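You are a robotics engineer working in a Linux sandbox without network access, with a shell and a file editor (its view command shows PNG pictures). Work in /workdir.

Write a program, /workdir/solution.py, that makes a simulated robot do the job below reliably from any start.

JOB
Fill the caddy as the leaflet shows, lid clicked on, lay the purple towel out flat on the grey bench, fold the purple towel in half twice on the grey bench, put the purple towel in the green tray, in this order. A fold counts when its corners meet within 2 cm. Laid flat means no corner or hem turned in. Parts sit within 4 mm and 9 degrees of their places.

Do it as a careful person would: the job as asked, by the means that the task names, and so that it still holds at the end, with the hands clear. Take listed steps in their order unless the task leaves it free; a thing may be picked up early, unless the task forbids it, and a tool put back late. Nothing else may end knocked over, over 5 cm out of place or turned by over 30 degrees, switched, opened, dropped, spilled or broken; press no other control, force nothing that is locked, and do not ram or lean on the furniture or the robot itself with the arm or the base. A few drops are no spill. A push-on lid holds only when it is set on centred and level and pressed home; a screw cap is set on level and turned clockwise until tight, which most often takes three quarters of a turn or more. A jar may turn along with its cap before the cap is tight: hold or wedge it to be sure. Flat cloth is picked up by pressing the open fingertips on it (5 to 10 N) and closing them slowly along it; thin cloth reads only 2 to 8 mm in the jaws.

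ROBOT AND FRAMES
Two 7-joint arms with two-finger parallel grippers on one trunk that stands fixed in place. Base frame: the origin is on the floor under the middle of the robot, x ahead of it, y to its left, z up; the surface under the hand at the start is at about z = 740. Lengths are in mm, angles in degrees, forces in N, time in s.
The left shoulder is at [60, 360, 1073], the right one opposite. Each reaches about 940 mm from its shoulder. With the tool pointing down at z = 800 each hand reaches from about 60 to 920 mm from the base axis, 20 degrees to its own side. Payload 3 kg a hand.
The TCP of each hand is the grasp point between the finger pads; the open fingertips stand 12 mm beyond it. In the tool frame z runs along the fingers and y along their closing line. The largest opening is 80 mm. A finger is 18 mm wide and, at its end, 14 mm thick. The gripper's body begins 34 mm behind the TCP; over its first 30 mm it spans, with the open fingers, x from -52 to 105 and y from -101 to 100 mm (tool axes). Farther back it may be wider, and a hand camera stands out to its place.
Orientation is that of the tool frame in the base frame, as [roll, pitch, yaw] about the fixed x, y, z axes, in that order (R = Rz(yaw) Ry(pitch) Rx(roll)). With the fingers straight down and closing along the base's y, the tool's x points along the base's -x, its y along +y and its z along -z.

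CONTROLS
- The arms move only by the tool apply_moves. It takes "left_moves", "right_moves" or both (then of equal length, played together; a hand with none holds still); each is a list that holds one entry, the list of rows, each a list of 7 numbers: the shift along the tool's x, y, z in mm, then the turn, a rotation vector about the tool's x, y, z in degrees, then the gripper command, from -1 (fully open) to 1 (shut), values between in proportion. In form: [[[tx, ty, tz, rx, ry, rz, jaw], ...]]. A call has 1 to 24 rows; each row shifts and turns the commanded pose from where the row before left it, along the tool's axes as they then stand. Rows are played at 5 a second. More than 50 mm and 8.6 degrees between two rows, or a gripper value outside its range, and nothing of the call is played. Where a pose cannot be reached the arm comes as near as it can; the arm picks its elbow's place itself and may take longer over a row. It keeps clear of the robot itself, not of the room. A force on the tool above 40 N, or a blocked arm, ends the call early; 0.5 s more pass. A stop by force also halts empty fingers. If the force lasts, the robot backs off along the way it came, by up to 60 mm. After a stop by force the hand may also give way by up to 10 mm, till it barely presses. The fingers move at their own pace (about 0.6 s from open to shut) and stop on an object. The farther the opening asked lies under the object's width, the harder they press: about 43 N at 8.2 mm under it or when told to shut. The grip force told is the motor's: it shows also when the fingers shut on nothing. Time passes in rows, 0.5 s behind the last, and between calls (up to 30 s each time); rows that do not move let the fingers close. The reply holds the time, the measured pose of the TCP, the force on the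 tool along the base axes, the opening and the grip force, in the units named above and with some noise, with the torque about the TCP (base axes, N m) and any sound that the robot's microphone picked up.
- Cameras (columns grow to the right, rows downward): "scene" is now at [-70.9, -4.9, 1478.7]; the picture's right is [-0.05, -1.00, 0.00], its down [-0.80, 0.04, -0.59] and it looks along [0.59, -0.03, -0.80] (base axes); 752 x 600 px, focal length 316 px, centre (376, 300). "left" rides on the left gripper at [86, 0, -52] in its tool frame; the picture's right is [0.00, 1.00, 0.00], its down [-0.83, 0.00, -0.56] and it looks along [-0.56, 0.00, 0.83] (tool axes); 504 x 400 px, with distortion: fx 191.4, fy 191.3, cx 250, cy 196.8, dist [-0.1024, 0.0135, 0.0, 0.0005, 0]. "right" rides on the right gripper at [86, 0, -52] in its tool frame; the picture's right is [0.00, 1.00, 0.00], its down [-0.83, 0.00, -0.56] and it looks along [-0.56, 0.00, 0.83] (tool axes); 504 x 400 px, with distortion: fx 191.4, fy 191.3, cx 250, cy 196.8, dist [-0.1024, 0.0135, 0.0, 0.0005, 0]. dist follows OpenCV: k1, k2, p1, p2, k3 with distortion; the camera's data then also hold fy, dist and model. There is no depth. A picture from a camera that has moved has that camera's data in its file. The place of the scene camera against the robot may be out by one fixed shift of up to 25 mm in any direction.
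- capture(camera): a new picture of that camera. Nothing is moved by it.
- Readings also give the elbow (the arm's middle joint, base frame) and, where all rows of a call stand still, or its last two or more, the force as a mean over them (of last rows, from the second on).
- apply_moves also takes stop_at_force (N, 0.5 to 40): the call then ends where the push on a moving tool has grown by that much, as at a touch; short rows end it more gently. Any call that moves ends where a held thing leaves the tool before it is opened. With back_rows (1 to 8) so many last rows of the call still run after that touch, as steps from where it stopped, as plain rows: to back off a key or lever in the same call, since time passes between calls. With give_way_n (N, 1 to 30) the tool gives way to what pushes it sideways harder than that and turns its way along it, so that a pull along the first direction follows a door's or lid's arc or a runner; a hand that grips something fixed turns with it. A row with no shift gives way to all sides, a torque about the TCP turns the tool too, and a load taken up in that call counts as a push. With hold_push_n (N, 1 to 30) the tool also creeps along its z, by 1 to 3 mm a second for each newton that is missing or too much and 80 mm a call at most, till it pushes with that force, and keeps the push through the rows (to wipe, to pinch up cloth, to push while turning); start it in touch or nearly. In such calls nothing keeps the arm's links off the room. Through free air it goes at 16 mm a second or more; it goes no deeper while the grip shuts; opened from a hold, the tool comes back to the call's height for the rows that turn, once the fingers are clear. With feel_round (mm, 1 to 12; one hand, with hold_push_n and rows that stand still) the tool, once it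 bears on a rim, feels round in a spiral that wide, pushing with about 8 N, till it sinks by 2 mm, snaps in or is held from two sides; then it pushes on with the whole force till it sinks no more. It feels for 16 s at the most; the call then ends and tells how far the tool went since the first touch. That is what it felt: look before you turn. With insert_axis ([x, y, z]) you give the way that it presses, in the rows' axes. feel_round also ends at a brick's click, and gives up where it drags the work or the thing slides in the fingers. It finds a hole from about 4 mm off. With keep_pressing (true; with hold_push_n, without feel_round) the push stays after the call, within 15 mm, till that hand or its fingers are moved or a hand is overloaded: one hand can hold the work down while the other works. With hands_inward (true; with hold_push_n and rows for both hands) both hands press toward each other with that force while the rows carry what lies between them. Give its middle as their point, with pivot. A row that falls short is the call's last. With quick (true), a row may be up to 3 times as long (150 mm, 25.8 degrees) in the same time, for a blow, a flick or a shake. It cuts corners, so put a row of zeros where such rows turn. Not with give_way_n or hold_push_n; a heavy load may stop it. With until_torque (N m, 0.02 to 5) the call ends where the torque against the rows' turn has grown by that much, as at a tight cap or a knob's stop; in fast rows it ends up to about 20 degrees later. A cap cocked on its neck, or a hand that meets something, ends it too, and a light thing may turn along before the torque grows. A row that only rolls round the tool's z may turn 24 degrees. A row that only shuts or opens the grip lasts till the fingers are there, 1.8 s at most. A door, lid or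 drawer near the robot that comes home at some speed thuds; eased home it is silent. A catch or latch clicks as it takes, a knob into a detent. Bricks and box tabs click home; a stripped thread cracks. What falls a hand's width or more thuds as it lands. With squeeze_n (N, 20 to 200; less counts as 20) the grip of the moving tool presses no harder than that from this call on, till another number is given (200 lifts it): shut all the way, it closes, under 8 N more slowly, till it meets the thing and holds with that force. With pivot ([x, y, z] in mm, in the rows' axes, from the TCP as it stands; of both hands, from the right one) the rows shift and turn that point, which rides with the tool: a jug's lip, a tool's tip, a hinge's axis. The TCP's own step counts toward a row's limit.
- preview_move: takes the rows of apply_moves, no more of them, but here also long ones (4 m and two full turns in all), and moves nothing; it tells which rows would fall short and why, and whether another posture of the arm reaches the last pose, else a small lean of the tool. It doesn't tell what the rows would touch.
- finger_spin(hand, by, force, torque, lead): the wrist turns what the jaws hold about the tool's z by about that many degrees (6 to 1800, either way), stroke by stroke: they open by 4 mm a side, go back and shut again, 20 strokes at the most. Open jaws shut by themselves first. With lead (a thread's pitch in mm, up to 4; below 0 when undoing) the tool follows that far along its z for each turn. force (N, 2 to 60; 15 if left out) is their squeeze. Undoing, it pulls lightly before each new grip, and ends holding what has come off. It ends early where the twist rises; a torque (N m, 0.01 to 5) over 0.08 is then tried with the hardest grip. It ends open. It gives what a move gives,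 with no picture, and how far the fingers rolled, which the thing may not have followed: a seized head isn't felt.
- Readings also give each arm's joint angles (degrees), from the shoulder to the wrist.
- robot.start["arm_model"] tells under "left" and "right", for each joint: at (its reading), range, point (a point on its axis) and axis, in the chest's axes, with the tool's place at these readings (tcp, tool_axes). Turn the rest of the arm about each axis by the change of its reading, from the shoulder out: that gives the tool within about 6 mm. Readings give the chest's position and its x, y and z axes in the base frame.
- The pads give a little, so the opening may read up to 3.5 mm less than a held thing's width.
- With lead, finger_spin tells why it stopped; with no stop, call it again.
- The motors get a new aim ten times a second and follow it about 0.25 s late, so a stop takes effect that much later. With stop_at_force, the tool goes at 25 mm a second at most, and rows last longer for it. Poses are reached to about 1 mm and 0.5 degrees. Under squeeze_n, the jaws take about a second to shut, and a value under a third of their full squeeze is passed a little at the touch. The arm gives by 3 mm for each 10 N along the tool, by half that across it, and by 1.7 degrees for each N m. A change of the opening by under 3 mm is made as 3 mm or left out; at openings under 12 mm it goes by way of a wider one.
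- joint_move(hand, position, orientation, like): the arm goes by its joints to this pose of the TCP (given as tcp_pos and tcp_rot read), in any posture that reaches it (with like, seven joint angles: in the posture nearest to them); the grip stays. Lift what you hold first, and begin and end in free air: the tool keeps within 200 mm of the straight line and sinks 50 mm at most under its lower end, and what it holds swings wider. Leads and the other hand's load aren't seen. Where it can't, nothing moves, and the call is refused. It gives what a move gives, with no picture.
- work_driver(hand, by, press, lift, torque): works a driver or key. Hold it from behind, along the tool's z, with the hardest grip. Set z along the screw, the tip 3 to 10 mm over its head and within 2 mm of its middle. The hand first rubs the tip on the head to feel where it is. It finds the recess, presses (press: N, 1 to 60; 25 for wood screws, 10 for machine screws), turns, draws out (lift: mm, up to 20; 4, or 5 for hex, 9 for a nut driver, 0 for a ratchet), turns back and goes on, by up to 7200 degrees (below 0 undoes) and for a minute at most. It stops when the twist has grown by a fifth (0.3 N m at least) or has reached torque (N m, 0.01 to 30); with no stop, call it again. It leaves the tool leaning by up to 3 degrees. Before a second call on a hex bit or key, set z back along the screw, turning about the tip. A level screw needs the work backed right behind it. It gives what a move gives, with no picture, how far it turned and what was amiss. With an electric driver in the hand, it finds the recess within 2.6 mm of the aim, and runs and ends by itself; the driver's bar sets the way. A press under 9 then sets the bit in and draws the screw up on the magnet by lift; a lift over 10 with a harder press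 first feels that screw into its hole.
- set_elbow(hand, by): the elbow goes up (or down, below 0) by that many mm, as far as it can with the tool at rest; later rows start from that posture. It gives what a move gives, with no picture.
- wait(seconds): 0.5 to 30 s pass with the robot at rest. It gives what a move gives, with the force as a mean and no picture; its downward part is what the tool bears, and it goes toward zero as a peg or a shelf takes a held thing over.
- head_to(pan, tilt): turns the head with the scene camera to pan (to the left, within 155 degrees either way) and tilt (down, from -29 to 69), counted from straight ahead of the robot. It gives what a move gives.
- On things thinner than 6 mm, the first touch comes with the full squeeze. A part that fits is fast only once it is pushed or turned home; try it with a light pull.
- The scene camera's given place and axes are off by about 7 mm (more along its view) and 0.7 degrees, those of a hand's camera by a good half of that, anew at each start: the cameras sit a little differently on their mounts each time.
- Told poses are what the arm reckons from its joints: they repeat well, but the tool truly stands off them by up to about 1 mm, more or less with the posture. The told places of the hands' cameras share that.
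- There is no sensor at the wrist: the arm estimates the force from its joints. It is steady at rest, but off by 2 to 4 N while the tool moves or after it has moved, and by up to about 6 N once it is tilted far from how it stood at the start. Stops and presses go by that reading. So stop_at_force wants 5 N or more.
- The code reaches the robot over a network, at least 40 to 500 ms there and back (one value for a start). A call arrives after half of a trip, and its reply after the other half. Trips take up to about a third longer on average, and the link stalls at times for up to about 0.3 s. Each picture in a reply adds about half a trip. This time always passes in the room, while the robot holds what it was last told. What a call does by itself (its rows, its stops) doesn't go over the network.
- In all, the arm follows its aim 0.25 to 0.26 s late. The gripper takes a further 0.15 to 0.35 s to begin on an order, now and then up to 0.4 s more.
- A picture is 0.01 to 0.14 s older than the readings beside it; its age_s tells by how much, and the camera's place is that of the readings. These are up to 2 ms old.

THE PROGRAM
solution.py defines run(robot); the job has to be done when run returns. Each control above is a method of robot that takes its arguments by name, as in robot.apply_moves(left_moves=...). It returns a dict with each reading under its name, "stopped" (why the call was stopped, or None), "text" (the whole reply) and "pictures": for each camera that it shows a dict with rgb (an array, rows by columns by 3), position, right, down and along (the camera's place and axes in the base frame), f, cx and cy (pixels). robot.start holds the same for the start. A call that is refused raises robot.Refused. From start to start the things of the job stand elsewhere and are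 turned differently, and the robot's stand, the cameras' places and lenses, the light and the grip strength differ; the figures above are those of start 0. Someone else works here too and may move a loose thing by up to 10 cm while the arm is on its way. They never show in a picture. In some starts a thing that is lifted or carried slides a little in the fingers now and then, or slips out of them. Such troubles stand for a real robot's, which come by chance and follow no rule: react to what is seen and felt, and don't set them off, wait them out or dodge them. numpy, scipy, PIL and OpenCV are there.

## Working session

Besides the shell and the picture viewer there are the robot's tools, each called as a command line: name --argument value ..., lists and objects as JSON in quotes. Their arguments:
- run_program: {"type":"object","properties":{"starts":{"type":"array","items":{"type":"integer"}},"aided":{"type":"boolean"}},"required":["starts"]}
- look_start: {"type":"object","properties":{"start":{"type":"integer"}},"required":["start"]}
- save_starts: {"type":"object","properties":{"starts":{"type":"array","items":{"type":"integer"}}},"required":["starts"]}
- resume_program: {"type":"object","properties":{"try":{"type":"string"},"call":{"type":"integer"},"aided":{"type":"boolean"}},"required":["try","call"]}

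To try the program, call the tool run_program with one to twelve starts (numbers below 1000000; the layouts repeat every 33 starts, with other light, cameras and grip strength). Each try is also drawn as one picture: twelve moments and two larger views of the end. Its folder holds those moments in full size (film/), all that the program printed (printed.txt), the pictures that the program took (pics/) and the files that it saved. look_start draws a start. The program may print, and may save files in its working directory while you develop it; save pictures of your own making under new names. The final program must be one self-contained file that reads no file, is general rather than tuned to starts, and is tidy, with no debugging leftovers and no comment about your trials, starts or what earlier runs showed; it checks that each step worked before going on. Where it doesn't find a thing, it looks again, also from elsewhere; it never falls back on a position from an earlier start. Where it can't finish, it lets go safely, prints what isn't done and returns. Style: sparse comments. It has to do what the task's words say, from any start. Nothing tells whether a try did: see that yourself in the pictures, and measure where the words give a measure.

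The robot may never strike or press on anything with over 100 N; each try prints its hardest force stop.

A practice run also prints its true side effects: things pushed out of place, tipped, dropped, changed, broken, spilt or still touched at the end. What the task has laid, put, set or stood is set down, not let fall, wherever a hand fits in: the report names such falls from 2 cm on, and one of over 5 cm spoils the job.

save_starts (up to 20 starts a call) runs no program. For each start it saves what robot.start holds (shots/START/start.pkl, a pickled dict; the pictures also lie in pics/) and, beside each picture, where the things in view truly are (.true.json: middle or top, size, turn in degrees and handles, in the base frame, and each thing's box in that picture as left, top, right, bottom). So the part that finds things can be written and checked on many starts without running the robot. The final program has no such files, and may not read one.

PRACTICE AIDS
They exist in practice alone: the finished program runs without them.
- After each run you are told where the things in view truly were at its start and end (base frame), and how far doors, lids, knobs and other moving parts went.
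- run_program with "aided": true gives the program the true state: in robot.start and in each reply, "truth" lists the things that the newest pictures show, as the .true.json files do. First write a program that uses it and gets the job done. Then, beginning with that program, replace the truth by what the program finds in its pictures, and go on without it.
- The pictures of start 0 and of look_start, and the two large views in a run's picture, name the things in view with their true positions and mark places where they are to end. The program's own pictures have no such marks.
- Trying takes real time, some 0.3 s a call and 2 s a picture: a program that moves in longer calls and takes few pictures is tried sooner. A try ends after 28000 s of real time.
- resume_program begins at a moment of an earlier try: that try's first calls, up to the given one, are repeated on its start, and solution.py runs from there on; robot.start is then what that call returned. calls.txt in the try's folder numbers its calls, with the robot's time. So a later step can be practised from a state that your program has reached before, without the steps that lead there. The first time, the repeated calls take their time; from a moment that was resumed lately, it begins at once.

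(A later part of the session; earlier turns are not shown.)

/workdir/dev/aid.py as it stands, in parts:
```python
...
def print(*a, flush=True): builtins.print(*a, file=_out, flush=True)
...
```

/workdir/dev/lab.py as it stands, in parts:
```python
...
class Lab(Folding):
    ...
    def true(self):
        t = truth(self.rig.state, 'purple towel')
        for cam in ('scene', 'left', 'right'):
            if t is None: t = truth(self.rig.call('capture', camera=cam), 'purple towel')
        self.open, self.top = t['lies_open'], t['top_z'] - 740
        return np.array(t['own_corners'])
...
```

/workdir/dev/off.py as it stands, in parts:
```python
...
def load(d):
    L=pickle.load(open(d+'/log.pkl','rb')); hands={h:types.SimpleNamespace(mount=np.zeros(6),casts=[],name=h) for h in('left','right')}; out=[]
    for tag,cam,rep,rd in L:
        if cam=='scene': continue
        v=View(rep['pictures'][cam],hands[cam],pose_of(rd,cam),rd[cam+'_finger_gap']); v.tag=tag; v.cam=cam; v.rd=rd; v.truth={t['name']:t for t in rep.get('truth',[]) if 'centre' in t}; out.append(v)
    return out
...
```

```bash
cd /workdir; cut -c1-260 runs/092_start404/out.txt | grep -n -E "brush" | cut -c1-220 | head -150
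```

```text
361:#190 brush close_look apply  t=240.6  | r p[545.5, -328.7, 856.6] f[0, 2, 1] gap 29.1 gf 0 q[11, 16, -7, 131, 4, 45, 1] e-339 real 534
363:>> CLOSE brush True 0.92 err [ 0.6 -0.6 -2.7] tilt 0.0/0 true miss [-115.    -2.   -13.5]
364:>> PLAN brush 1 ('0/0', '28/0', 33, array([ 0.,  0., 66.]))
365:#192 brush pick_up apply  t=242.2  | r p[546.4, -328.4, 857.0] f[1, 1, 0] gap 44.1 gf 0 q[11, 16, -7, 131, 4, 45, 1] e-339 real 538
367:#193 brush pick_up apply  t=243.3  | r p[472.9, -327.7, 844.7] f[1, 0, 1] gap 44.1 gf 0 q[12, 5, -8, 154, 1, 21, 4] e-346 real 540
371:#195 brush pick_up apply {'stop_at_force': 8} t=245.6  | r p[473.6, -327.9, 814.2] f[0, 0, 3] gap 44.1 gf 0 q[12, 11, -6, 153, 4, 16, 2] e-339 real 546
373:#196 brush pick_up apply  t=246.3  | r p[472.1, -327.5, 813.3] f[0, 1, 2] gap 44.1 gf 0 q[12, 11, -6, 153, 4, 16, 2] e-339 real 548
375:#197 brush pick_up apply  t=248.2  | r p[472.1, -327.6, 813.4] f[0, 1, 2] gap 32.1 gf 44 q[12, 11, -6, 153, 4, 16, 2] e-339 real 552
377:#198 brush pick_up apply  t=249.1  | r p[473.3, -327.6, 836.3] f[1, 1, -2] gap 32.1 gf 44 q[12, 7, -7, 154, 2, 20, 4] e-345 real 555
379:#199 brush carry apply  t=250.9  | r p[585.8, -326.1, 847.8] f[1, 0, 1] gap 31.8 gf 43 q[8, 18, -4, 132, 3, 30, -27] e-341 real 559
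382:>> INHAND brush 0.29/0.32 foot [0. 0. 0.] turn [0. 0. 0.]
383:#201 brush put_in apply  t=252.0  | r p[586.4, -325.8, 846.6] f[2, -1, 2] gap 31.8 gf 43 q[8, 18, -4, 132, 3, 30, -28] e-340 real 563
385:#202 brush put_in apply {'stop_at_force': 6} t=253.6 STOP | r p[586.4, -325.7, 842.0] f[1, 0, 2] gap 31.8 gf 43 q[8, 19, -4, 132, 3, 29, -28] e-340 real 567
388:#203 brush put_in apply  t=254.5  | r p[586.5, -326.3, 845.6] f[0, 0, 1] gap 31.8 gf 43 q[8, 19, -4, 132, 3, 29, -28] e-341 real 569
390:#204 brush put_in apply  t=255.3  | r p[585.1, -327.5, 845.8] f[0, 1, 0] gap 31.8 gf 43 q[8, 18, -4, 132, 3, 29, -28] e-342 real 571
392:#205 brush put_in apply  t=256.1  | r p[584.4, -326.5, 846.4] f[0, 1, 0] gap 31.8 gf 43 q[8, 18, -4, 132, 2, 29, -28] e-342 real 572
394:#206 brush put_in apply {'stop_at_force': 6} t=258.0 STOP | r p[585.2, -327.0, 841.8] f[-1, 0, 2] gap 31.8 gf 43 q[8, 19, -4, 132, 3, 29, -28] e-341 real 577
397:#207 brush put_in apply  t=258.8  | r p[584.7, -327.0, 845.8] f[0, -1, 2] gap 31.8 gf 43 q[8, 18, -4, 132, 3, 29, -28] e-341 real 579
399:#208 brush put_in apply  t=259.5  | r p[587.8, -324.9, 846.2] f[0, -2, 1] gap 31.8 gf 44 q[8, 19, -4, 132, 2, 30, -28] e-341 real 582
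401:#209 brush put_in apply {'stop_at_force': 6} t=261.4 STOP | r p[587.8, -324.8, 842.1] f[0, -1, 2] gap 31.8 gf 43 q[8, 19, -4, 132, 3, 29, -28] e-341 real 586
404:#210 brush put_in apply  t=262.2  | r p[587.3, -325.0, 846.0] f[0, -2, 0] gap 31.8 gf 43 q[8, 19, -4, 132, 2, 30, -28] e-341 real 588
406:#211 brush put_in apply  t=262.9  | r p[583.1, -326.7, 845.5] f[1, -1, 0] gap 31.8 gf 43 q[8, 18, -4, 133, 2, 29, -28] e-342 real 590
408:#212 brush put_in apply {'stop_at_force': 6} t=264.8 STOP | r p[583.4, -326.6, 842.4] f[2, 0, 1] gap 31.8 gf 43 q[8, 19, -4, 133, 2, 29, -28] e-342 real 595
411:#213 brush put_in apply  t=265.6  | r p[583.3, -326.6, 845.6] f[1, 1, 0] gap 31.8 gf 43 q[8, 18, -4, 133, 2, 29, -28] e-341 real 597
413:#214 brush put_in apply  t=266.4  | r p[584.8, -325.0, 845.6] f[0, 0, 0] gap 31.8 gf 43 q[8, 18, -4, 132, 2, 29, -27] e-341 real 598
415:#215 brush put_in apply {'stop_at_force': 6} t=268.0 STOP | r p[585.0, -325.1, 842.2] f[2, 0, 2] gap 31.8 gf 43 q[8, 19, -4, 132, 2, 29, -27] e-340 real 602
418:#216 brush put_in apply  t=268.7  | r p[584.6, -325.1, 845.8] f[1, 0, -2] gap 31.8 gf 43 q[8, 18, -4, 132, 2, 29, -27] e-341 real 604
420:#217 brush put_in apply  t=269.5  | r p[589.0, -324.2, 846.1] f[0, 1, -1] gap 31.8 gf 43 q[8, 19, -4, 131, 2, 30, -28] e-340 real 606
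422:#218 brush put_in apply  t=270.3  | r p[589.8, -323.8, 846.0] f[1, 1, 0] gap 31.8 gf 43 q[8, 19, -4, 131, 2, 30, -27] e-341 real 607
424:#219 brush put_in apply {'stop_at_force': 6} t=272.2 STOP | r p[589.2, -324.3, 842.6] f[2, 0, 0] gap 31.8 gf 43 q[8, 19, -4, 131, 2, 29, -27] e-341 real 612
427:#220 brush put_in apply  t=272.9  | r p[589.3, -323.9, 845.6] f[1, 0, -2] gap 31.8 gf 43 q[8, 19, -4, 131, 2, 30, -27] e-340 real 614
429:#221 brush put_in apply  t=273.7  | r p[588.2, -326.9, 845.4] f[2, 1, -1] gap 31.8 gf 43 q[7, 19, -4, 132, 2, 30, -28] e-342 real 617
431:#222 brush put_in apply  t=274.5  | r p[587.2, -327.1, 846.4] f[2, 1, -1] gap 31.8 gf 42 q[7, 19, -4, 132, 2, 30, -28] e-342 real 618
433:#223 brush put_in apply  t=275.2  | r p[587.2, -327.1, 846.4] f[2, 1, -1] gap 31.8 gf 43 q[7, 19, -4, 132, 2, 30, -28] e-342 real 620
435:#224 brush put_in apply  t=276.0  | r p[587.2, -327.1, 846.4] f[2, 1, -1] gap 31.8 gf 43 q[7, 19, -4, 132, 2, 30, -28] e-342 real 622
437:#225 brush put_in apply  t=276.8  | r p[588.2, -327.3, 845.9] f[1, 0, -2] gap 31.8 gf 44 q[7, 19, -4, 132, 2, 30, -28] e-342 real 623
439:#226 brush put_in apply {'stop_at_force': 6} t=278.3 STOP | r p[587.7, -326.5, 841.9] f[1, 1, 0] gap 31.8 gf 43 q[7, 19, -4, 132, 2, 29, -28] e-341 real 627
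442:#227 brush put_in apply  t=279.1  | r p[587.8, -326.5, 845.7] f[0, 0, -1] gap 31.8 gf 43 q[7, 19, -4, 132, 2, 30, -28] e-342 real 629
444:>> NOTE lower_in brush put_in False tries 7 [-1.3 -1.4 15.6]
445:#228 brush carry apply  t=280.3  | r p[586.2, -326.4, 848.3] f[1, 1, 0] gap 31.8 gf 43 q[7, 18, -4, 132, 2, 30, -28] e-342 real 632
448:>> INHAND brush 0.27/0.27 foot [0. 0. 0.] turn [0. 0. 0.]
449:#230 brush put_in apply  t=281.4  | r p[586.1, -326.4, 846.0] f[2, 1, 0] gap 31.8 gf 43 q[7, 18, -4, 132, 2, 30, -28] e-342 real 635
451:#231 brush put_in apply {'stop_at_force': 6} t=283.4 STOP | r p[586.1, -326.9, 841.7] f[1, 1, 0] gap 31.8 gf 43 q[7, 19, -4, 132, 2, 29, -28] e-342 real 640
454:#232 brush put_in apply  t=284.1  | r p[585.6, -326.3, 845.8] f[2, 0, 0] gap 31.8 gf 43 q[7, 18, -4, 132, 2, 29, -28] e-342 real 642
456:#233 brush put_in apply  t=284.9  | r p[586.7, -324.6, 845.9] f[1, 0, 0] gap 31.8 gf 43 q[8, 19, -4, 132, 2, 30, -27] e-342 real 644
458:#234 brush put_in apply {'stop_at_force': 6} t=286.7 STOP | r p[587.0, -324.3, 842.2] f[1, 2, 2] gap 31.8 gf 43 q[8, 19, -3, 132, 2, 29, -27] e-341 real 648
461:#235 brush put_in apply  t=287.5  | r p[586.1, -324.7, 846.0] f[2, 1, -2] gap 31.8 gf 43 q[8, 18, -3, 132, 2, 30, -27] e-342 real 650
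463:#236 brush put_in apply  t=288.2  | r p[583.7, -326.7, 845.8] f[2, 1, 0] gap 31.8 gf 43 q[7, 18, -3, 132, 2, 29, -28] e-343 real 652
465:#237 brush put_in apply  t=289.0  | r p[583.7, -326.6, 845.8] f[1, 1, 0] gap 31.8 gf 43 q[7, 18, -4, 132, 2, 29, -28] e-342 real 654
467:#238 brush put_in apply  t=289.8  | r p[584.8, -326.3, 846.6] f[2, 1, 1] gap 31.8 gf 43 q[7, 18, -4, 132, 2, 30, -28] e-342 real 655
469:#239 brush put_in apply {'stop_at_force': 6} t=291.5 STOP | r p[584.1, -326.8, 842.3] f[2, 1, 2] gap 31.8 gf 42 q[7, 19, -3, 132, 2, 29, -28] e-342 real 659
472:#240 brush put_in apply  t=292.2  | r p[583.6, -326.7, 845.6] f[2, 0, 0] gap 31.8 gf 42 q[7, 18, -3, 132, 2, 29, -28] e-342 real 662
474:#241 brush put_in apply  t=293.0  | r p[585.3, -324.8, 845.9] f[1, 0, 1] gap 31.8 gf 43 q[7, 18, -3, 132, 2, 30, -27] e-342 real 663
476:#242 brush put_in apply  t=293.8  | r p[585.1, -324.8, 845.7] f[1, 0, 0] gap 31.8 gf 44 q[7, 18, -3, 132, 2, 29, -27] e-342 real 665
478:#243 brush put_in apply  t=294.5  | r p[585.7, -326.0, 846.7] f[0, 1, 0] gap 31.8 gf 43 q[7, 18, -3, 132, 2, 30, -28] e-342 real 667
480:#244 brush put_in apply  t=295.3  | r p[585.2, -324.6, 846.5] f[1, 0, 0] gap 31.8 gf 44 q[7, 18, -3, 132, 2, 30, -27] e-342 real 668
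482:#245 brush put_in apply  t=296.1  | r p[585.7, -326.0, 846.5] f[-1, 0, 0] gap 31.8 gf 44 q[7, 18, -3, 132, 2, 30, -28] e-342 real 670
484:#246 brush put_in apply {'stop_at_force': 6} t=297.7 STOP | r p[585.7, -325.1, 842.0] f[1, 0, 3] gap 31.8 gf 43 q[7, 19, -3, 132, 2, 29, -27] e-342 real 674
487:#247 brush put_in apply  t=298.5  | r p[585.2, -325.1, 845.9] f[1, 1, -2] gap 31.8 gf 43 q[7, 18, -3, 132, 2, 30, -27] e-342 real 676
489:#248 brush put_in apply  t=299.2  | r p[588.0, -326.1, 845.8] f[1, 0, 0] gap 31.8 gf 43 q[7, 19, -3, 132, 2, 30, -28] e-342 real 677
491:#249 brush put_in apply {'stop_at_force': 6} t=301.1 STOP | r p[588.3, -326.2, 841.8] f[2, -1, 1] gap 31.8 gf 43 q[7, 19, -3, 132, 2, 29, -28] e-342 real 681
494:#250 brush put_in apply  t=301.8  | r p[588.1, -326.0, 845.7] f[-1, 0, 0] gap 31.8 gf 44 q[7, 19, -3, 132, 2, 30, -28] e-341 real 683
496:#251 brush put_in apply  t=302.6  | r p[589.1, -323.3, 845.7] f[0, -1, -2] gap 31.8 gf 43 q[7, 19, -3, 131, 2, 30, -27] e-341 real 685
498:#252 brush put_in apply  t=303.4  | r p[589.5, -324.5, 846.8] f[0, 0, -1] gap 31.8 gf 43 q[7, 19, -3, 131, 2, 30, -27] e-342 real 687
500:#253 brush put_in apply  t=304.3  | r p[589.5, -323.9, 846.0] f[1, 2, 1] gap 31.8 gf 44 q[8, 19, -3, 132, 2, 29, -27] e-341 real 689
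502:#254 brush put_in apply {'stop_at_force': 6} t=306.1 STOP | r p[589.6, -324.1, 842.8] f[2, 1, 3] gap 31.8 gf 43 q[7, 19, -3, 132, 2, 29, -27] e-341 real 693
505:#255 brush put_in apply  t=306.8  | r p[589.4, -324.1, 845.5] f[2, 1, 1] gap 31.8 gf 44 q[8, 19, -3, 132, 2, 29, -27] e-341 real 695
507:#256 brush put_in apply  t=307.6  | r p[580.9, -328.0, 846.1] f[2, -1, -1] gap 31.8 gf 43 q[7, 18, -3, 133, 2, 30, -28] e-343 real 697
509:#257 brush put_in apply  t=308.4  | r p[582.7, -326.9, 845.9] f[0, 0, -1] gap 31.8 gf 43 q[7, 18, -3, 133, 2, 29, -28] e-343 real 699
511:#258 brush put_in apply  t=309.1  | r p[583.1, -328.0, 845.8] f[0, 1, 0] gap 31.8 gf 43 q[7, 18, -4, 133, 2, 29, -27] e-342 real 700
513:#259 brush put_in apply  t=309.9  | r p[582.1, -328.8, 846.7] f[0, 2, -1] gap 31.8 gf 43 q[7, 18, -3, 133, 2, 30, -28] e-344 real 702
515:#260 brush put_in apply  t=310.6  | r p[582.6, -327.5, 846.1] f[0, 2, -1] gap 31.8 gf 43 q[7, 18, -3, 133, 2, 29, -27] e-343 real 703
517:#261 brush put_in apply {'stop_at_force': 6} t=312.5 STOP | r p[582.3, -327.9, 842.4] f[-2, 1, -1] gap 31.8 gf 43 q[7, 18, -3, 133, 2, 29, -28] e-343 real 708
520:#262 brush put_in apply  t=313.2  | r p[582.0, -327.6, 845.8] f[0, -1, -1] gap 31.8 gf 43 q[7, 18, -3, 133, 2, 29, -28] e-343 real 710
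522:#263 brush put_in apply  t=314.0  | r p[584.1, -328.4, 846.1] f[1, 0, -1] gap 31.8 gf 43 q[7, 18, -3, 132, 2, 30, -28] e-343 real 712
524:#264 brush put_in apply  t=314.8  | r p[584.4, -329.3, 845.9] f[2, 0, -1] gap 31.8 gf 43 q[7, 18, -3, 132, 2, 30, -28] e-343 real 713
526:#265 brush put_in apply  t=315.5  | r p[585.2, -329.2, 845.9] f[2, 0, -1] gap 31.8 gf 42 q[7, 18, -3, 132, 2, 29, -28] e-343 real 715
528:#266 brush put_in apply  t=316.3  | r p[585.2, -328.8, 846.9] f[2, 0, -1] gap 31.8 gf 43 q[7, 18, -4, 132, 1, 29, -27] e-342 real 716
530:#267 brush put_in apply {'stop_at_force': 6} t=318.1 STOP | r p[584.2, -329.0, 842.1] f[1, 2, 1] gap 31.8 gf 43 q[7, 19, -3, 132, 2, 29, -28] e-343 real 721
533:#268 brush put_in apply  t=318.8  | r p[583.9, -329.1, 846.3] f[2, 1, 0] gap 31.8 gf 43 q[7, 18, -3, 132, 2, 30, -28] e-344 real 723
535:#269 brush put_in apply  t=319.6  | r p[583.6, -324.2, 846.2] f[0, 1, 0] gap 31.8 gf 43 q[7, 18, -3, 133, 2, 29, -28] e-343 real 725
537:#270 brush put_in apply  t=320.4  | r p[583.5, -324.7, 846.1] f[1, 1, 1] gap 31.8 gf 43 q[7, 18, -3, 132, 2, 30, -27] e-342 real 726
539:#271 brush put_in apply {'stop_at_force': 6} t=321.9 STOP | r p[583.8, -325.0, 842.4] f[0, 1, 2] gap 31.8 gf 43 q[7, 19, -3, 133, 2, 28, -28] e-342 real 730
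542:#272 brush put_in apply  t=322.7  | r p[583.8, -325.0, 845.5] f[0, -1, -1] gap 31.8 gf 43 q[7, 18, -3, 133, 2, 29, -28] e-343 real 732
544:#273 brush put_in apply  t=323.4  | r p[587.9, -321.8, 845.9] f[-1, -1, -1] gap 31.8 gf 42 q[7, 19, -3, 132, 2, 30, -27] e-341 real 733
546:#274 brush put_in apply  t=325.0  | r p[588.3, -322.7, 845.5] f[-1, 0, 0] gap 31.8 gf 43 q[7, 19, -3, 132, 2, 30, -27] e-342 real 736
548:#275 brush put_in apply {'stop_at_force': 6} t=326.9 STOP | r p[587.7, -323.1, 842.4] f[0, 1, 0] gap 31.8 gf 43 q[7, 19, -3, 132, 2, 29, -27] e-342 real 741
551:#276 brush put_in apply  t=328.4  | r p[587.2, -322.2, 845.9] f[2, 0, -1] gap 31.8 gf 43 q[7, 19, -3, 132, 2, 30, -27] e-342 real 744
553:#277 brush put_in apply  t=329.2  | r p[587.1, -327.8, 846.1] f[2, 1, 1] gap 31.8 gf 43 q[7, 19, -3, 132, 2, 30, -27] e-343 real 746
555:#278 brush put_in apply  t=330.0  | r p[586.9, -327.8, 846.1] f[2, 2, 1] gap 31.8 gf 44 q[7, 19, -3, 132, 1, 29, -27] e-343 real 747
557:#279 brush put_in apply  t=330.8  | r p[586.8, -328.4, 845.8] f[3, 0, 0] gap 31.8 gf 43 q[6, 18, -3, 132, 2, 29, -28] e-343 real 749
559:#280 brush put_in apply {'stop_at_force': 6} t=332.5 STOP | r p[586.8, -327.8, 841.5] f[-1, 0, 2] gap 31.8 gf 43 q[7, 19, -3, 132, 2, 29, -27] e-343 real 753
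562:#281 brush put_in apply  t=333.2  | r p[586.4, -327.6, 845.6] f[2, 1, -1] gap 31.8 gf 44 q[7, 18, -3, 132, 2, 29, -27] e-343 real 755
564:#282 brush put_in apply  t=334.0  | r p[581.7, -325.8, 845.5] f[1, 1, -2] gap 31.8 gf 44 q[7, 18, -3, 133, 2, 29, -27] e-342 real 757
566:#283 brush put_in apply {'stop_at_force': 6} t=335.5 STOP | r p[581.7, -325.6, 842.6] f[1, 0, -1] gap 31.8 gf 43 q[7, 18, -3, 133, 2, 28, -27] e-342 real 760
569:#284 brush put_in apply  t=336.3  | r p[581.5, -325.7, 845.7] f[0, 2, -2] gap 31.8 gf 43 q[7, 18, -3, 133, 2, 29, -27] e-342 real 762
571:>> NOTE lower_in brush put_in False tries 12 [ 3.7  2.4 15.5]
572:#285 brush carry apply  t=337.4  | r p[585.3, -325.6, 847.8] f[1, 1, 1] gap 31.8 gf 43 q[7, 18, -3, 132, 2, 30, -28] e-343 real 765
575:>> INHAND brush 0.29/0.33 foot [0. 0. 0.] turn [0. 0. 0.]
576:#287 brush put_in apply  t=338.6  | r p[585.6, -325.9, 846.3] f[0, 2, 1] gap 31.8 gf 43 q[7, 18, -3, 132, 2, 30, -28] e-342 real 769
578:#288 brush put_in apply  t=339.4  | r p[586.6, -325.5, 846.3] f[0, 0, 1] gap 31.8 gf 43 q[7, 18, -3, 132, 2, 30, -27] e-343 real 770
580:#289 brush put_in apply  t=340.1  | r p[586.5, -325.5, 846.2] f[0, 1, 1] gap 31.8 gf 43 q[7, 18, -3, 132, 2, 30, -27] e-343 real 772
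582:#290 brush put_in apply {'stop_at_force': 6} t=342.2 STOP | r p[586.4, -326.0, 841.9] f[0, -2, 2] gap 31.8 gf 44 q[7, 19, -3, 132, 2, 29, -28] e-342 real 777
585:#291 brush put_in apply  t=342.9  | r p[586.2, -326.0, 845.5] f[0, -2, 0] gap 31.8 gf 43 q[7, 19, -3, 132, 2, 30, -28] e-343 real 779
587:#292 brush put_in apply  t=343.7  | r p[584.5, -326.5, 845.4] f[0, 0, 0] gap 31.8 gf 43 q[7, 18, -3, 132, 2, 29, -28] e-344 real 780
589:#293 brush put_in apply {'stop_at_force': 6} t=345.7 STOP | r p[585.1, -326.4, 842.0] f[2, 1, -1] gap 31.8 gf 44 q[6, 19, -3, 132, 2, 29, -28] e-342 real 786
592:#294 brush put_in apply  t=346.5  | r p[583.9, -326.4, 845.4] f[1, 0, -1] gap 31.8 gf 43 q[7, 18, -3, 132, 2, 29, -28] e-344 real 787
594:#295 brush put_in apply  t=347.2  | r p[587.5, -324.8, 845.9] f[2, 0, 1] gap 31.8 gf 43 q[7, 19, -3, 132, 1, 29, -27] e-342 real 789
596:#296 brush put_in apply {'stop_at_force': 6} t=348.8 STOP | r p[587.5, -325.2, 842.0] f[1, 1, 2] gap 31.8 gf 43 q[7, 19, -3, 132, 1, 29, -27] e-342 real 793
599:#297 brush put_in apply  t=349.6  | r p[587.0, -324.7, 846.4] f[1, 2, 0] gap 31.8 gf 43 q[7, 18, -3, 132, 1, 29, -27] e-342 real 795
601:#298 brush put_in apply  t=350.4  | r p[583.2, -326.3, 845.9] f[1, 3, 1] gap 31.8 gf 43 q[7, 18, -3, 133, 1, 29, -27] e-342 real 797
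603:#299 brush put_in apply  t=351.1  | r p[583.5, -327.3, 845.7] f[0, 3, 1] gap 31.8 gf 43 q[6, 18, -3, 132, 2, 29, -28] e-343 real 798
605:#300 brush put_in apply {'stop_at_force': 6} t=352.9 STOP | r p[583.7, -326.8, 842.4] f[2, 1, 2] gap 31.8 gf 43 q[6, 19, -3, 132, 2, 29, -28] e-344 real 803
608:#301 brush put_in apply  t=353.7  | r p[582.7, -326.8, 845.9] f[2, 0, -1] gap 31.8 gf 43 q[6, 18, -3, 133, 2, 29, -28] e-344 real 805
610:#302 brush put_in apply  t=354.4  | r p[588.2, -324.4, 846.3] f[0, 1, 0] gap 31.8 gf 43 q[7, 19, -3, 132, 1, 30, -26] e-342 real 806
612:#303 brush put_in apply  t=355.2  | r p[588.1, -324.5, 846.2] f[0, 1, 0] gap 31.8 gf 43 q[7, 19, -3, 132, 1, 30, -26] e-342 real 808
614:#304 brush put_in apply  t=356.0  | r p[589.4, -324.0, 845.9] f[0, 2, -1] gap 31.8 gf 43 q[6, 19, -2, 131, 2, 30, -28] e-342 real 810
616:#305 brush put_in apply  t=356.8  | r p[589.3, -324.0, 845.8] f[0, 1, -1] gap 31.8 gf 43 q[7, 19, -3, 132, 1, 30, -26] e-342 real 812
618:#306 brush put_in apply {'stop_at_force': 6} t=358.3 STOP | r p[588.3, -324.8, 842.0] f[1, 0, 1] gap 31.8 gf 43 q[7, 19, -3, 132, 1, 29, -27] e-342 real 815
621:#307 brush put_in apply  t=359.0  | r p[587.8, -323.9, 845.8] f[0, 0, 0] gap 31.8 gf 43 q[7, 19, -3, 132, 1, 30, -26] e-341 real 817
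623:#308 brush put_in apply  t=359.8  | r p[584.9, -323.4, 845.6] f[0, -2, 0] gap 31.8 gf 43 q[7, 18, -3, 132, 1, 29, -26] e-342 real 819
625:#309 brush put_in apply  t=360.6  | r p[584.9, -323.4, 846.7] f[1, 0, -1] gap 31.8 gf 43 q[7, 18, -2, 132, 2, 30, -28] e-342 real 821
627:#310 brush put_in apply  t=361.3  | r p[585.5, -324.3, 846.6] f[1, -1, 0] gap 31.8 gf 43 q[7, 18, -3, 132, 2, 30, -27] e-342 real 822
629:#311 brush put_in apply {'stop_at_force': 6} t=362.9 STOP | r p[585.3, -323.3, 842.3] f[2, 0, 1] gap 31.8 gf 43 q[7, 19, -2, 132, 2, 29, -27] e-343 real 826
632:#312 brush put_in apply  t=363.6  | r p[585.1, -323.4, 846.1] f[2, -1, 0] gap 31.8 gf 43 q[7, 18, -2, 132, 2, 30, -27] e-342 real 828
634:#313 brush put_in apply  t=364.4  | r p[589.5, -324.3, 846.1] f[3, 0, -1] gap 31.8 gf 43 q[7, 19, -3, 131, 1, 30, -26] e-342 real 830
636:#314 brush put_in apply  t=365.2  | r p[589.8, -322.7, 846.0] f[3, 0, -1] gap 31.8 gf 43 q[7, 19, -3, 131, 1, 30, -26] e-342 real 831
638:#315 brush put_in apply  t=365.9  | r p[590.2, -323.9, 845.9] f[2, 0, -1] gap 31.8 gf 43 q[6, 19, -2, 131, 2, 30, -27] e-343 real 833
640:#316 brush put_in apply {'stop_at_force': 6} t=367.6 STOP | r p[589.5, -324.0, 842.5] f[2, -2, 2] gap 31.8 gf 43 q[7, 19, -3, 131, 1, 29, -26] e-342 real 837
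643:#317 brush put_in apply  t=368.3  | r p[589.5, -324.0, 845.7] f[2, -1, 0] gap 31.8 gf 44 q[7, 19, -3, 131, 1, 30, -26] e-342 real 839
645:#318 brush put_in apply  t=369.1  | r p[585.6, -328.3, 845.4] f[1, 1, 0] gap 31.8 gf 43 q[7, 18, -3, 132, 1, 29, -27] e-344 real 841
647:#319 brush put_in apply {'stop_at_force': 6} t=371.0 STOP | r p[586.4, -328.5, 841.4] f[0, 1, 1] gap 31.8 gf 43 q[7, 19, -3, 132, 1, 29, -27] e-342 real 845
650:#320 brush put_in apply  t=371.7  | r p[585.9, -328.1, 845.7] f[0, 1, 2] gap 31.8 gf 43 q[6, 18, -3, 132, 2, 30, -28] e-345 real 847
652:#321 brush put_in apply  t=372.5  | r p[581.6, -328.2, 846.2] f[0, 0, 0] gap 31.8 gf 43 q[6, 18, -3, 133, 2, 29, -28] e-345 real 849
654:#322 brush put_in apply  t=373.3  | r p[581.8, -328.3, 846.2] f[0, 0, 0] gap 31.8 gf 43 q[6, 18, -3, 133, 2, 29, -28] e-345 real 850
656:#323 brush put_in apply  t=374.0  | r p[583.0, -327.9, 845.9] f[0, 0, 1] gap 31.8 gf 43 q[6, 18, -3, 133, 2, 29, -28] e-345 real 853
658:#324 brush put_in apply  t=374.8  | r p[583.0, -327.9, 846.0] f[0, 0, 1] gap 31.8 gf 43 q[6, 18, -3, 133, 2, 29, -28] e-345 real 854
660:#325 brush put_in apply  t=375.6  | r p[582.1, -328.3, 846.0] f[0, 1, 2] gap 31.8 gf 43 q[6, 18, -3, 133, 2, 29, -28] e-344 real 856
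662:#326 brush put_in apply {'stop_at_force': 6} t=377.1 STOP | r p[582.5, -328.1, 842.5] f[0, 2, 3] gap 31.8 gf 43 q[6, 18, -2, 133, 2, 29, -28] e-343 real 859
665:#327 brush put_in apply  t=377.9  | r p[581.6, -328.7, 846.2] f[0, -1, 1] gap 31.8 gf 43 q[6, 18, -3, 133, 2, 29, -28] e-345 real 861
667:#328 brush put_in apply  t=378.7  | r p[582.7, -324.8, 846.2] f[0, 0, 1] gap 31.8 gf 43 q[6, 18, -2, 133, 2, 29, -27] e-343 real 863
669:#329 brush put_in apply  t=379.4  | r p[583.4, -325.0, 846.0] f[-2, -1, 0] gap 31.8 gf 43 q[6, 18, -2, 132, 2, 29, -27] e-344 real 864
671:#330 brush put_in apply {'stop_at_force': 6} t=381.0 STOP | r p[582.9, -325.2, 842.4] f[1, 0, 0] gap 31.8 gf 44 q[6, 19, -2, 133, 2, 29, -27] e-343 real 868
674:#331 brush put_in apply  t=381.8  | r p[582.6, -325.3, 846.1] f[0, -1, -2] gap 31.8 gf 43 q[6, 18, -2, 133, 2, 29, -27] e-343 real 870
676:#332 brush put_in apply  t=382.5  | r p[588.7, -327.0, 846.2] f[1, 0, -1] gap 31.8 gf 43 q[6, 19, -2, 132, 2, 30, -27] e-344 real 872
678:#333 brush put_in apply {'stop_at_force': 6} t=384.5 STOP | r p[588.6, -327.7, 840.7] f[2, -1, 0] gap 31.8 gf 43 q[6, 20, -3, 132, 2, 29, -27] e-343 real 876
681:#334 brush put_in apply  t=385.2  | r p[588.5, -327.4, 845.8] f[2, 2, -1] gap 31.8 gf 44 q[6, 19, -2, 132, 2, 29, -27] e-344 real 878
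683:#335 brush put_in apply  t=386.0  | r p[587.3, -321.6, 846.2] f[0, 1, 1] gap 31.8 gf 43 q[7, 19, -2, 132, 2, 29, -27] e-343 real 880
685:#336 brush put_in apply  t=386.8  | r p[587.6, -322.4, 846.1] f[0, 1, 1] gap 31.8 gf 43 q[7, 19, -2, 132, 2, 30, -26] e-342 real 881
687:#337 brush put_in apply {'stop_at_force': 6} t=388.6 STOP | r p[587.9, -322.0, 842.7] f[2, 1, 2] gap 31.8 gf 43 q[6, 19, -2, 132, 2, 29, -27] e-343 real 886
```

```bash
cd /workdir; cat dev/ih.py; cat dev/hooks.py | head -90; ls runs/092_start404/pics | head -80 | tr '\n' ' '
```

```text
from shapes import *
import re,ast
def mount_of(d):
    l=[l for l in open(d+'/out.txt') if l.startswith('>> MOUNT')][-1]
    return np.array([float(x) for x in re.findall(r'-?\d+\.\d*',l.split(']')[0])])
def views(d):
    V=load(d); m=mount_of(d)
    for v in V:
        if v.cam=='right': v.hand.mount=m
    return V
if __name__=='__main__':
    ims=[]; name=sys.argv[1]; P={p.name:p for p in make_parts()}[name]
    for d in sys.argv[2:]:
        d=glob.glob('/workdir/runs/'+d)[0]; V=[v for v in views(d) if v.tag==name+' put_in'][:2]
        for v in V:
            t=v.truth.get(NAMES[name]); print(d[-8:],t and v.tool.inv()(t['centre']),t and {k:t[k] for k in t if k not in('name','box','centre')}, ypr if 0 else '')
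            im=bgr(v); c=v.pixels(np.array([t['centre']]))[0] if t else np.array([250,200])
            x0,y0=int(250-60),int(c[1]-75); im=cv2.resize(im[y0:y0+130,x0:x0+120],None,fx=3.2,fy=3.2,interpolation=cv2.INTER_CUBIC)
            if t:
                for h in (0,35,85):
                    p=(v.pixels(np.array([np.array(t['centre'])+UP*(h-P.height/2)]))[0]-[x0,y0]+.5)*3.2
                    cv2.line(im,(int(p[0]-50),int(p[1])),(int(p[0]-30),int(p[1])),(0,0,255),1); cv2.circle(im,(int(p[0]),int(p[1])),1,(0,0,255),-1)
            ims.append(im)
    tile(ims,4)
NAMES = dict(jar='hand cream jar', lid='cream jar lid', block='sanding block', bottle='nail oil bottle', file='nail file', stick='cuticle stick', brush='dusting brush', pen='dotting pen')
np.set_printoptions(precision=1, suppress=True, linewidth=200)
def last_truth(name):
    for t in LOG[-1][2].get('truth', []):
        if t['name'] == name and 'centre' in t: return t
def ypr(R): return '%d/%d' % (heading(np.cross(R[:, 1], UP)), np.degrees(np.arctan2(R[2, 0], -R[2, 2])))
def hook(cls, name, after=None):
    f = getattr(cls, name)
    def g(self, *a, **k):
        old = TAG[0]; p = next((x for x in a if isinstance(x, Thing)), None)
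        TAG[0] = ((p.name + ' ') if p else '') + name
        try:
            r = f(self, *a, **k)
            if after: after(self, r, *a)
            return r
        except Trouble as e:
            print('>> TROUBLE', TAG[0], e); raise
        except Slip:
            if name == 'carry': print('>> NOTE slip', TAG[0], self.hand.pose.p, self.hand.gap)
            raise
        finally: TAG[0] = old
    setattr(cls, name, g)
def _close(self, r, part):
    t = last_truth(NAMES[part.name]); c = last_truth('wooden caddy'); s = ''
    if t and part.pose is not None:
        s = 'err %s tilt %.1f/%s' % (part.pose(part.middle) - t['centre'], part.pose.tilt, t['tilt'])
        if part.period: s += ' yaw %.1f' % wrap(heading(part.pose.R[:, 0]) - t['yaw'] - 90, 360 if part.name == 'bottle' and self.label_known else part.period)
        if c: s += ' true miss %s' % (np.array(t['centre']) - c['centre'] - part.seat - part.middle + [0, 0, 14])
    print('>> CLOSE', part.name, r, '%.2f' % SCORE[0], s)
SCORE = [0]
_measure = Filling.measure
def measure(self, part, views):
    r = _measure(self, part, views); SCORE[0] = r[1]
    if 'still' in TAG[0]: print('   measure', len(views), '%.2f' % r[1], r[0](part.middle) - part.pose(part.middle), 'tilt %.1f' % r[0].tilt)
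    return r
Filling.measure = measure
hook(Filling, 'close_look', _close)
hook(Filling, 'calibrate', lambda s, r: print('>> MOUNT', s.hand.mount, s.caddy.pose.p))
hook(Filling, 'plan', lambda s, r, p, g: print('>> PLAN', p.name, '%.0f' % r[0], r[1] and (ypr((p.pose * r[1].tool).R), ypr((r[2] * r[1].tool).R), r[1].width, r[1].tool.p)))
FITS = []
_fit = fit
def fit(*a, **k):
    r = _fit(*a, **k); FITS.append(r[1]); return r
def _inhand(s, r, p, g, held, v, spread, slides):
    print('>> INHAND', p.name, '%.2f/%.2f' % tuple(FITS[-2:]), 'foot', r.p - held.p, 'turn', turn_of(r.R @ held.R.T))
    if slides and FITS[-1] > FITS[-2] + .14 and norm(r.p - held.p) > 2:
        t = last_truth(NAMES[p.name]); print('>> NOTE slid', p.name, '%.2f/%.2f' % tuple(FITS[-2:]), r(p.middle) - held(p.middle), t and v.tool.inv()(t['centre']) - held(p.middle))
hook(Filling, 'in_hand', _inhand)
hook(Filling, 'still_there', lambda s, r, *a: r or print('>> NOT THERE'))
hook(Filling, 'pick_up', lambda s, r, p, g: r is None and print('>> MISSED', p.name))
for n in ('survey', 'find', 'find_label', 'put_in', 'set_down', 'carry', 'overlook', 'press_lid', 'lean', 'let_go', 'install', 'find_caddy'): hook(Filling, n)
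_track = Filling.track_caddy
def track(self, view, screens=()):
    old = self.caddy.pose; r = _track(self, view, screens); print('   caddy', r, old.offset_to(self.caddy.pose)); return r
Filling.track_caddy = track

hook(Filling, 'disturbed', lambda s, r: r and print('>> NOTE disturbed', [p.name for p in r]))
hook(Filling, 'candidates', lambda s, r, p, v: print('>> NOTE candidates', p.name, [(q(p.middle).round().tolist(), round(q.tilt)) for q in r], last_truth(NAMES[p.name]) and (last_truth(NAMES[p.name])['centre'], last_truth(NAMES[p.name])['tilt'])))
_lower = Filling.lower_in
def lower_in(self, *a):
    n = self.hand.rig.n; r = _lower(self, *a)
    d = self.hand.pose.p - a[0].p; sw = unit(a[0].R[:2, 1]); ax = np.array([across(sw) * np.sign(across(sw) @ a[0].R[:2, 0]), sw])
    k = sum('stop_at' in l for l in open('out.txt').read().split('\n#%d ' % (n + 1))[-1].split('\n'))
    print('>> %s' % ('NOTE' if k > 1 or not r and 'lid' not in TAG[0] else 'LOW'), 'lower_in', TAG[0], r, 'tries', k, vec(ax @ d[:2], d[2]))
    return r
Filling.lower_in = lower_in
_review = Filling.review
def review(self, views, doubt=0.35):
    old = {n: p.pose for n, p in self.parts.items()}; _review(self, views, doubt)
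    for n, p in self.parts.items():
        if doubt < 1 and p.pose is not old[n]: print('>> NOTE review', n, old[n] and old[n].p, p.pose.p, last_truth(NAMES[n]) and last_truth(NAMES[n])['centre'])
Filling.review = review
_withdraw = Room.withdraw
Room.withdraw = lambda s, h: (print('>> NOTE withdraw', TAG[0]), _withdraw(s, h))[1]
000_left.json 000_left.png 000_right.json 000_right.png 000_scene.json 000_scene.png 004_right.json 004_right.png 007_right.json 007_right.png 009_right.json 009_right.png 012_right.json 012_right.png 014_right.json 014_right.png 017_right.json 017_right.png 019_right.json 019_right.png 022_right.json 022_right.png 025_right.json 025_right.png 037_right.json 037_right.png 045_right.json 045_right.png 048_right.json 048_right.png 050_right.json 050_right.png 052_right.json 052_right.png 056_right.json 056_right.png 066_right.json 066_right.png 076_right.json 076_right.png 079_right.json 079_right.png 081_right.json 081_right.png 083_right.json 083_right.png 086_right.json 086_right.png 089_right.json 089_right.png 100_right.json 100_right.png 110_right.json 110_right.png 112_right.json 112_right.png 115_right.json 115_right.png 117_right.json 117_right.png 123_right.json 123_right.png 131_right.json 131_right.png 141_right.json 141_right.png 158_right.json 158_right.png 162_right.json 162_right.png 165_right.json 165_right.png 167_right.json 167_right.png 170_right.json 170_right.png 176_right.json 176_right.png 178_right.json 178_right.png 
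```

```bash
cd /workdir/dev; python3 ih.py brush 092_start404 092_start400 092_start401 092_start403; grep -n "def tile" -A12 shapes.py; cd ..; grep -n -E "^>>" runs/092_start404/out.txt | cut -c1-200 | grep -A12 -B1 "INHAND brush" | head -40
```

```text
start404 [-1.6  2.6 27.8] {'size': [34.0, 34.0, 78.0], 'yaw': -52.0, 'tilt': 6, 'foot_top_z': [779.0, 861.0]} 
start404 [-1.5  3.1 27.3] {'size': [34.0, 34.0, 78.0], 'yaw': -52.0, 'tilt': 6, 'foot_top_z': [780.0, 861.0]} 
start400 [ 0.7  0.3 27. ] {'size': [34.0, 34.0, 78.0], 'yaw': 89.0, 'tilt': 1, 'foot_top_z': [782.0, 860.0]} 
start401 [ 0.2 -0.1 26.5] {'size': [34.0, 34.0, 78.0], 'yaw': 95.0, 'tilt': 0, 'foot_top_z': [783.0, 861.0]} 
start403 [-0.5 -1.2 26.6] {'size': [34.0, 34.0, 78.0], 'yaw': -47.0, 'tilt': 0, 'foot_top_z': [782.0, 861.0]} 
364:>> PLAN brush 1 ('0/0', '28/0', 33, array([ 0.,  0., 66.]))
382:>> INHAND brush 0.29/0.32 foot [0. 0. 0.] turn [0. 0. 0.]
444:>> NOTE lower_in brush put_in False tries 7 [-1.3 -1.4 15.6]
448:>> INHAND brush 0.27/0.27 foot [0. 0. 0.] turn [0. 0. 0.]
571:>> NOTE lower_in brush put_in False tries 12 [ 3.7  2.4 15.5]
575:>> INHAND brush 0.29/0.33 foot [0. 0. 0.] turn [0. 0. 0.]
750:>> NOTE lower_in brush put_in False tries 18 [ 7.1 -0.7 15.5]
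762:>> CLOSE brush True 0.91 err [ 0.3 -0.1 -2.7] tilt 0.1/0 true miss [-116.     4.   -13.5]
763:>> PLAN brush 1 ('1/0', '29/0', 33, array([ 0.,  0., 66.]))
781:>> INHAND brush 0.33/0.35 foot [-0. -0. -0.] turn [-0. -0. -0.]
786:>> LOW lower_in brush put_in True tries 1 [ 0.  -0.4 -0.5]
797:>> CLOSE brush True 0.75 err [ 0.4 -0.4 -2.1] tilt 0.1/0 true miss [-1.   0.   2.5]
803:>> CLOSE pen True 0.81 err [-0.9 -1.9 -0.3] tilt 1.5/0 true miss [-269.   -83.    -1.5]
804:>> PLAN pen 7 ('-14/13', '-120/11', 8, array([ 0. ,  0. , 83.6]))
821:>> INHAND pen 0.73/0.73 foot [-0.  -0.1 -0. ] turn [-0. -0. -0.]
829:>> INHAND pen 0.65/0.84 foot [-0. -0. -0.] turn [-0. -0. -0.]
835:>> LOW lower_in pen put_in True tries 1 [ 0.5 -0.   0.3]
846:>> CLOSE pen True 0.70 err [ 0.9 -1.4 -0. ] tilt 4.5/4 true miss [1.  4.  0.5]
847:>> PLAN pen 8 ('-120/17', '-120/21', 8, array([ 0. ,  0. , 84.5]))
866:>> INHAND pen 0.57/0.68 foot [-0. -1. -0.] turn [0.7 0.  0. ]
870:>> INHAND pen 0.61/0.67 foot [-0. -0.  0.] turn [-0. -0. -0.]
876:>> LOW lower_in pen put_in True tries 1 [-0.2  0.3  0.3]
```

```bash
cd /workdir; grep -n -E "^>>" runs/092_start427/out.txt | cut -c1-220 | grep -E "block|END|ROOM" | head -50; cd dev; python3 ih.py block 092_start427
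```

```text
152:>> CLOSE block True 0.88 err [-0.2  1.  -0.3] tilt 0.0/90 yaw 0.1 true miss [-279.  -56.  -24.]
153:>> PLAN block inf None
154:>> PLAN block inf None
206:>> CLOSE block True 0.90 err [-0.4  0.6 -0.3] tilt 0.0/90 yaw 0.1 true miss [-279.  -56.  -24.]
207:>> PLAN block inf None
208:>> PLAN block inf None
268:>> CLOSE block True 0.89 err [ 0.   1.1 -0.3] tilt 0.0/90 yaw 0.1 true miss [-279.  -56.  -24.]
269:>> PLAN block inf None
270:>> PLAN block inf None
304:>> CLOSE block True 0.91 err [ 0.1  0.8 -0.3] tilt 0.0/90 yaw 0.2 true miss [-279.  -56.  -24.]
305:>> PLAN block inf None
306:>> PLAN block 63 ('76/42', '0/42', 24, array([ 0. , 18. , 30.4]))
351:>> CLOSE block True 0.89 err [ 0.1  0.8 -0.2] tilt 0.0/90 yaw 0.2 true miss [-279.  -56.  -24.]
352:>> PLAN block 44 ('166/-30', '0/-30', 70, array([ 0. ,  0. , 30.4]))
353:>> PLAN block 39 ('166/-30', '105/-29', 70, array([ 0. ,  0. , 30.4]))
375:>> INHAND block 0.32/0.52 foot [-0.7  1.  -0.3] turn [-0.  -0.1  0.5]
441:>> NOTE lower_in block put_in False tries 7 [-2.4  0.4 15.8]
449:>> INHAND block 0.43/0.45 foot [-0.  0. -0.] turn [-0. -0.  0.]
558:>> NOTE lower_in block put_in False tries 12 [ 1.  -0.9 15.9]
566:>> INHAND block 0.25/0.39 foot [-0.8  0.3  0.3] turn [ 0.  -1.3 -0.2]
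711:>> NOTE lower_in block put_in False tries 18 [-3.4 -1.3 16.2]
729:>> CLOSE block True 0.85 err [ 0.6  1.3 -0.2] tilt 0.0/90 yaw 0.1 true miss [-281.  -54.  -24.]
730:>> PLAN block 35 ('166/-30', '0/-30', 70, array([ 0. ,  0. , 30.4]))
731:>> PLAN block 40 ('-13/32', '-75/31', 70, array([ 0. ,  0. , 30.4]))
765:>> CLOSE block True 0.84 err [-0.3  0.7 -0. ] tilt 0.0/90 yaw 0.3 true miss [-134.  -16.  -16.]
766:>> PLAN block 7 ('15/0', '90/0', 24, array([ 0. , 18. , 27.5]))
792:>> INHAND block 0.41/0.79 foot [-1.1  0.7  0.4] turn [-0.1 -0.6 -0.2]
800:>> LOW lower_in block put_in True tries 1 [ 0.1 -0.1  0.7]
811:>> CLOSE block True 0.89 err [-0.1  1.   0. ] tilt 0.2/90 yaw 0.3 true miss [1. 1. 0.]
1003:>> END t=771 jar [0,0,0] t0; lid [0,0,0] t0; block [1,1,0] t90 y0; bottle [1,0,0] t0 y-1; stick [-1,2,0] t2; file [2,1,0] t4 y0; brush [0,0,2] t0; pen [0,1,0] t0
start427 [ 9.   0.3 15.6] {'size': [70.0, 24.0, 24.0], 'yaw': -90.0, 'tilt': 90, 'foot_top_z': [781.0, 806.0]} 
start427 [ 7.3  0.1 15.1] {'size': [70.0, 24.0, 24.0], 'yaw': -90.0, 'tilt': 89, 'foot_top_z': [780.0, 805.0]} 
```

```bash
cd /workdir; python3 - <<'E'
import json,glob
for s in range(33):
    out={}
    for f in glob.glob('shots/%d/**/*.true.json'%s,recursive=True):
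        d=json.load(open(f)); L=d if isinstance(d,list) else d.get('things',d)
        for t in L:
            if isinstance(t,dict) and 'block' in t.get('name',''): out=t
    print(s,out.get('centre'),out.get('yaw'),out.get('tilt'),out.get('size'))
E
grep -n -i "block" runs/092_start427/printed.txt | head; head -c 1500 runs/092_start427/out.txt
```

```text
0 [317.0, -133.0, 752.0] -132.0 0 [70.0, 24.0, 24.0]
1 [296.0, -214.0, 760.0] -22.0 0 [70.0, 24.0, 24.0]
2 [312.0, -219.0, 760.0] -17.0 0 [70.0, 24.0, 24.0]
3 [277.0, -195.0, 752.0] -120.0 0 [70.0, 24.0, 24.0]
4 [313.0, -140.0, 760.0] -54.0 0 [70.0, 24.0, 24.0]
5 [436.0, -507.0, 752.0] 179.0 0 [70.0, 24.0, 24.0]
6 [319.0, -104.0, 756.0] -133.0 7 [70.0, 24.0, 24.0]
7 [289.0, -141.0, 760.0] 14.0 0 [70.0, 24.0, 24.0]
8 [311.0, -124.0, 758.0] -39.0 12 [70.0, 24.0, 24.0]
9 [296.0, -218.0, 758.0] -74.0 9 [70.0, 24.0, 24.0]
10 [292.0, -179.0, 760.0] 28.0 0 [70.0, 24.0, 24.0]
11 [344.0, -189.0, 760.0] -34.0 0 [70.0, 24.0, 24.0]
12 [317.0, -71.0, 752.0] -92.0 0 [70.0, 24.0, 24.0]
13 [327.0, -433.0, 752.0] -169.0 0 [70.0, 24.0, 24.0]
14 [299.0, -149.0, 760.0] 136.0 0 [70.0, 24.0, 24.0]
15 None None None None
16 [304.0, -177.0, 760.0] -81.0 0 [70.0, 24.0, 24.0]
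17 [297.0, -181.0, 760.0] 110.0 0 [70.0, 24.0, 24.0]
18 [289.0, -155.0, 760.0] 116.0 0 [70.0, 24.0, 24.0]
19 [263.0, -274.0, 752.0] 101.0 90 [70.0, 24.0, 24.0]
20 [301.0, -173.0, 760.0] -134.0 0 [70.0, 24.0, 24.0]
21 [297.0, -121.0, 758.0] 65.0 10 [70.0, 24.0, 24.0]
22 [264.0, -420.0, 752.0] 88.0 90 [70.0, 24.0, 24.0]
23 [309.0, -94.0, 752.0] -173.0 0 [70.0, 24.0, 24.0]
24 [328.0, -479.0, 752.0] 10.0 0 [70.0, 24.0, 24.0]
25 [297.0, -74.0, 752.0] 99.0 0 [70.0, 24.0, 24.0]
26 [278.0, -150.0, 758.0] -46.0 11 [70.0, 24.0, 24.0]
27 [323.0, -285.0, 760.0] -90.0 0 [70.0, 24.0, 24.0]
28 [310.0, -232.0, 760.0] -170.0 0 [70.0, 24.0, 24.0]
29 [299.0, -250.0, 760.0] -40.0 0 [70.0, 24.0, 24.0]
30 [302.0, -250.0, 760.0] 22.0 0 [70.0, 24.0, 24.0]
31 [259.0, -368.0, 752.0] 76.0 90 [70.0, 24.0, 24.0]
32 [299.0, -366.0, 760.0] -42.0 0 [70.0, 24.0, 24.0]
#1  apply  t=2.2  | l p[429.3, 429.6, 1040.3] f[1, 0, 0] gap 80.0 gf 0 q[3, -29, -14, 152, -8, 57, -4] e385 real 4
#2  apply  t=3.9  | r p[429.4, -339.6, 1039.9] f[0, -1, 0] gap 80.0 gf 0 q[1, -30, 2, 153, 1, 56, 2] e-358 real 6
#3 find_caddy apply  t=5.3  | r p[455.6, -309.8, 994.7] f[0, -1, 0] gap 80.0 gf 0 q[3, -14, 4, 144, 3, 60, 5] e-354 real 8
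     live [[460,60,743],[557,-28,746],[390,-109,743],[326,146,743]] 782.0
#5 survey apply  t=7.9  | r p[420.2, -234.8, 945.4] f[0, 0, 0] gap 80.0 gf 0 q[8, -10, 10, 147, 7, 57, 13] e-341 real 14
     live [[460,60,743],[557,-28,746],[390,-109,743],[326,146,743]] 782.0
#7 calibrate apply  t=12.9  | r p[555.9, -275.1, 890.3] f[1, -1, -1] gap 80.0 gf 0 q[4, 10, 5, 137, -1, 34, 80] e-341 real 24
     live [[460,60,743],[557,-28,746],[390,-109,743],[326,146,743]] 782.0
#9 calibrate apply  t=16.3  | r p[587.7, -254.8, 890.1] f[0, -1, 0] gap 80.0 gf 0 q[-2, 14, 13, 130, -5, 36, 15] e-346 real 29
     live [[460,60,743],[557,-28,746],[390,-109,743],[326,146,743]] 782.0
#11 calibrate apply  t=19.9  | r p[555.7, -234.6, 889.9] f[-1, 0, 0] gap 80.0 gf 0 q[-10, 12, 24, 135, -8, 34, -60] e-351 real 35
     live [[460,60,743],[557,-28,746],[390,-109,743],[326,146,743]] 782.0
#13 calibrate apply  t=23.6  | r p[555.8, -254.9, 890.5] f[-1, 0, 0] gap 80.0 gf 0 q[-2, 19, 13, 120, -1, 61, 12] e-346 real 41
     live [[460,60,743],[557,-28,746],[390,-109,743],[326,146,743]] 782.0
>> MOUNT [3.  2.3 0.9 0.2 0.  0.3] [ 557.7 -251.6  747.8]
#15 overlook a
```

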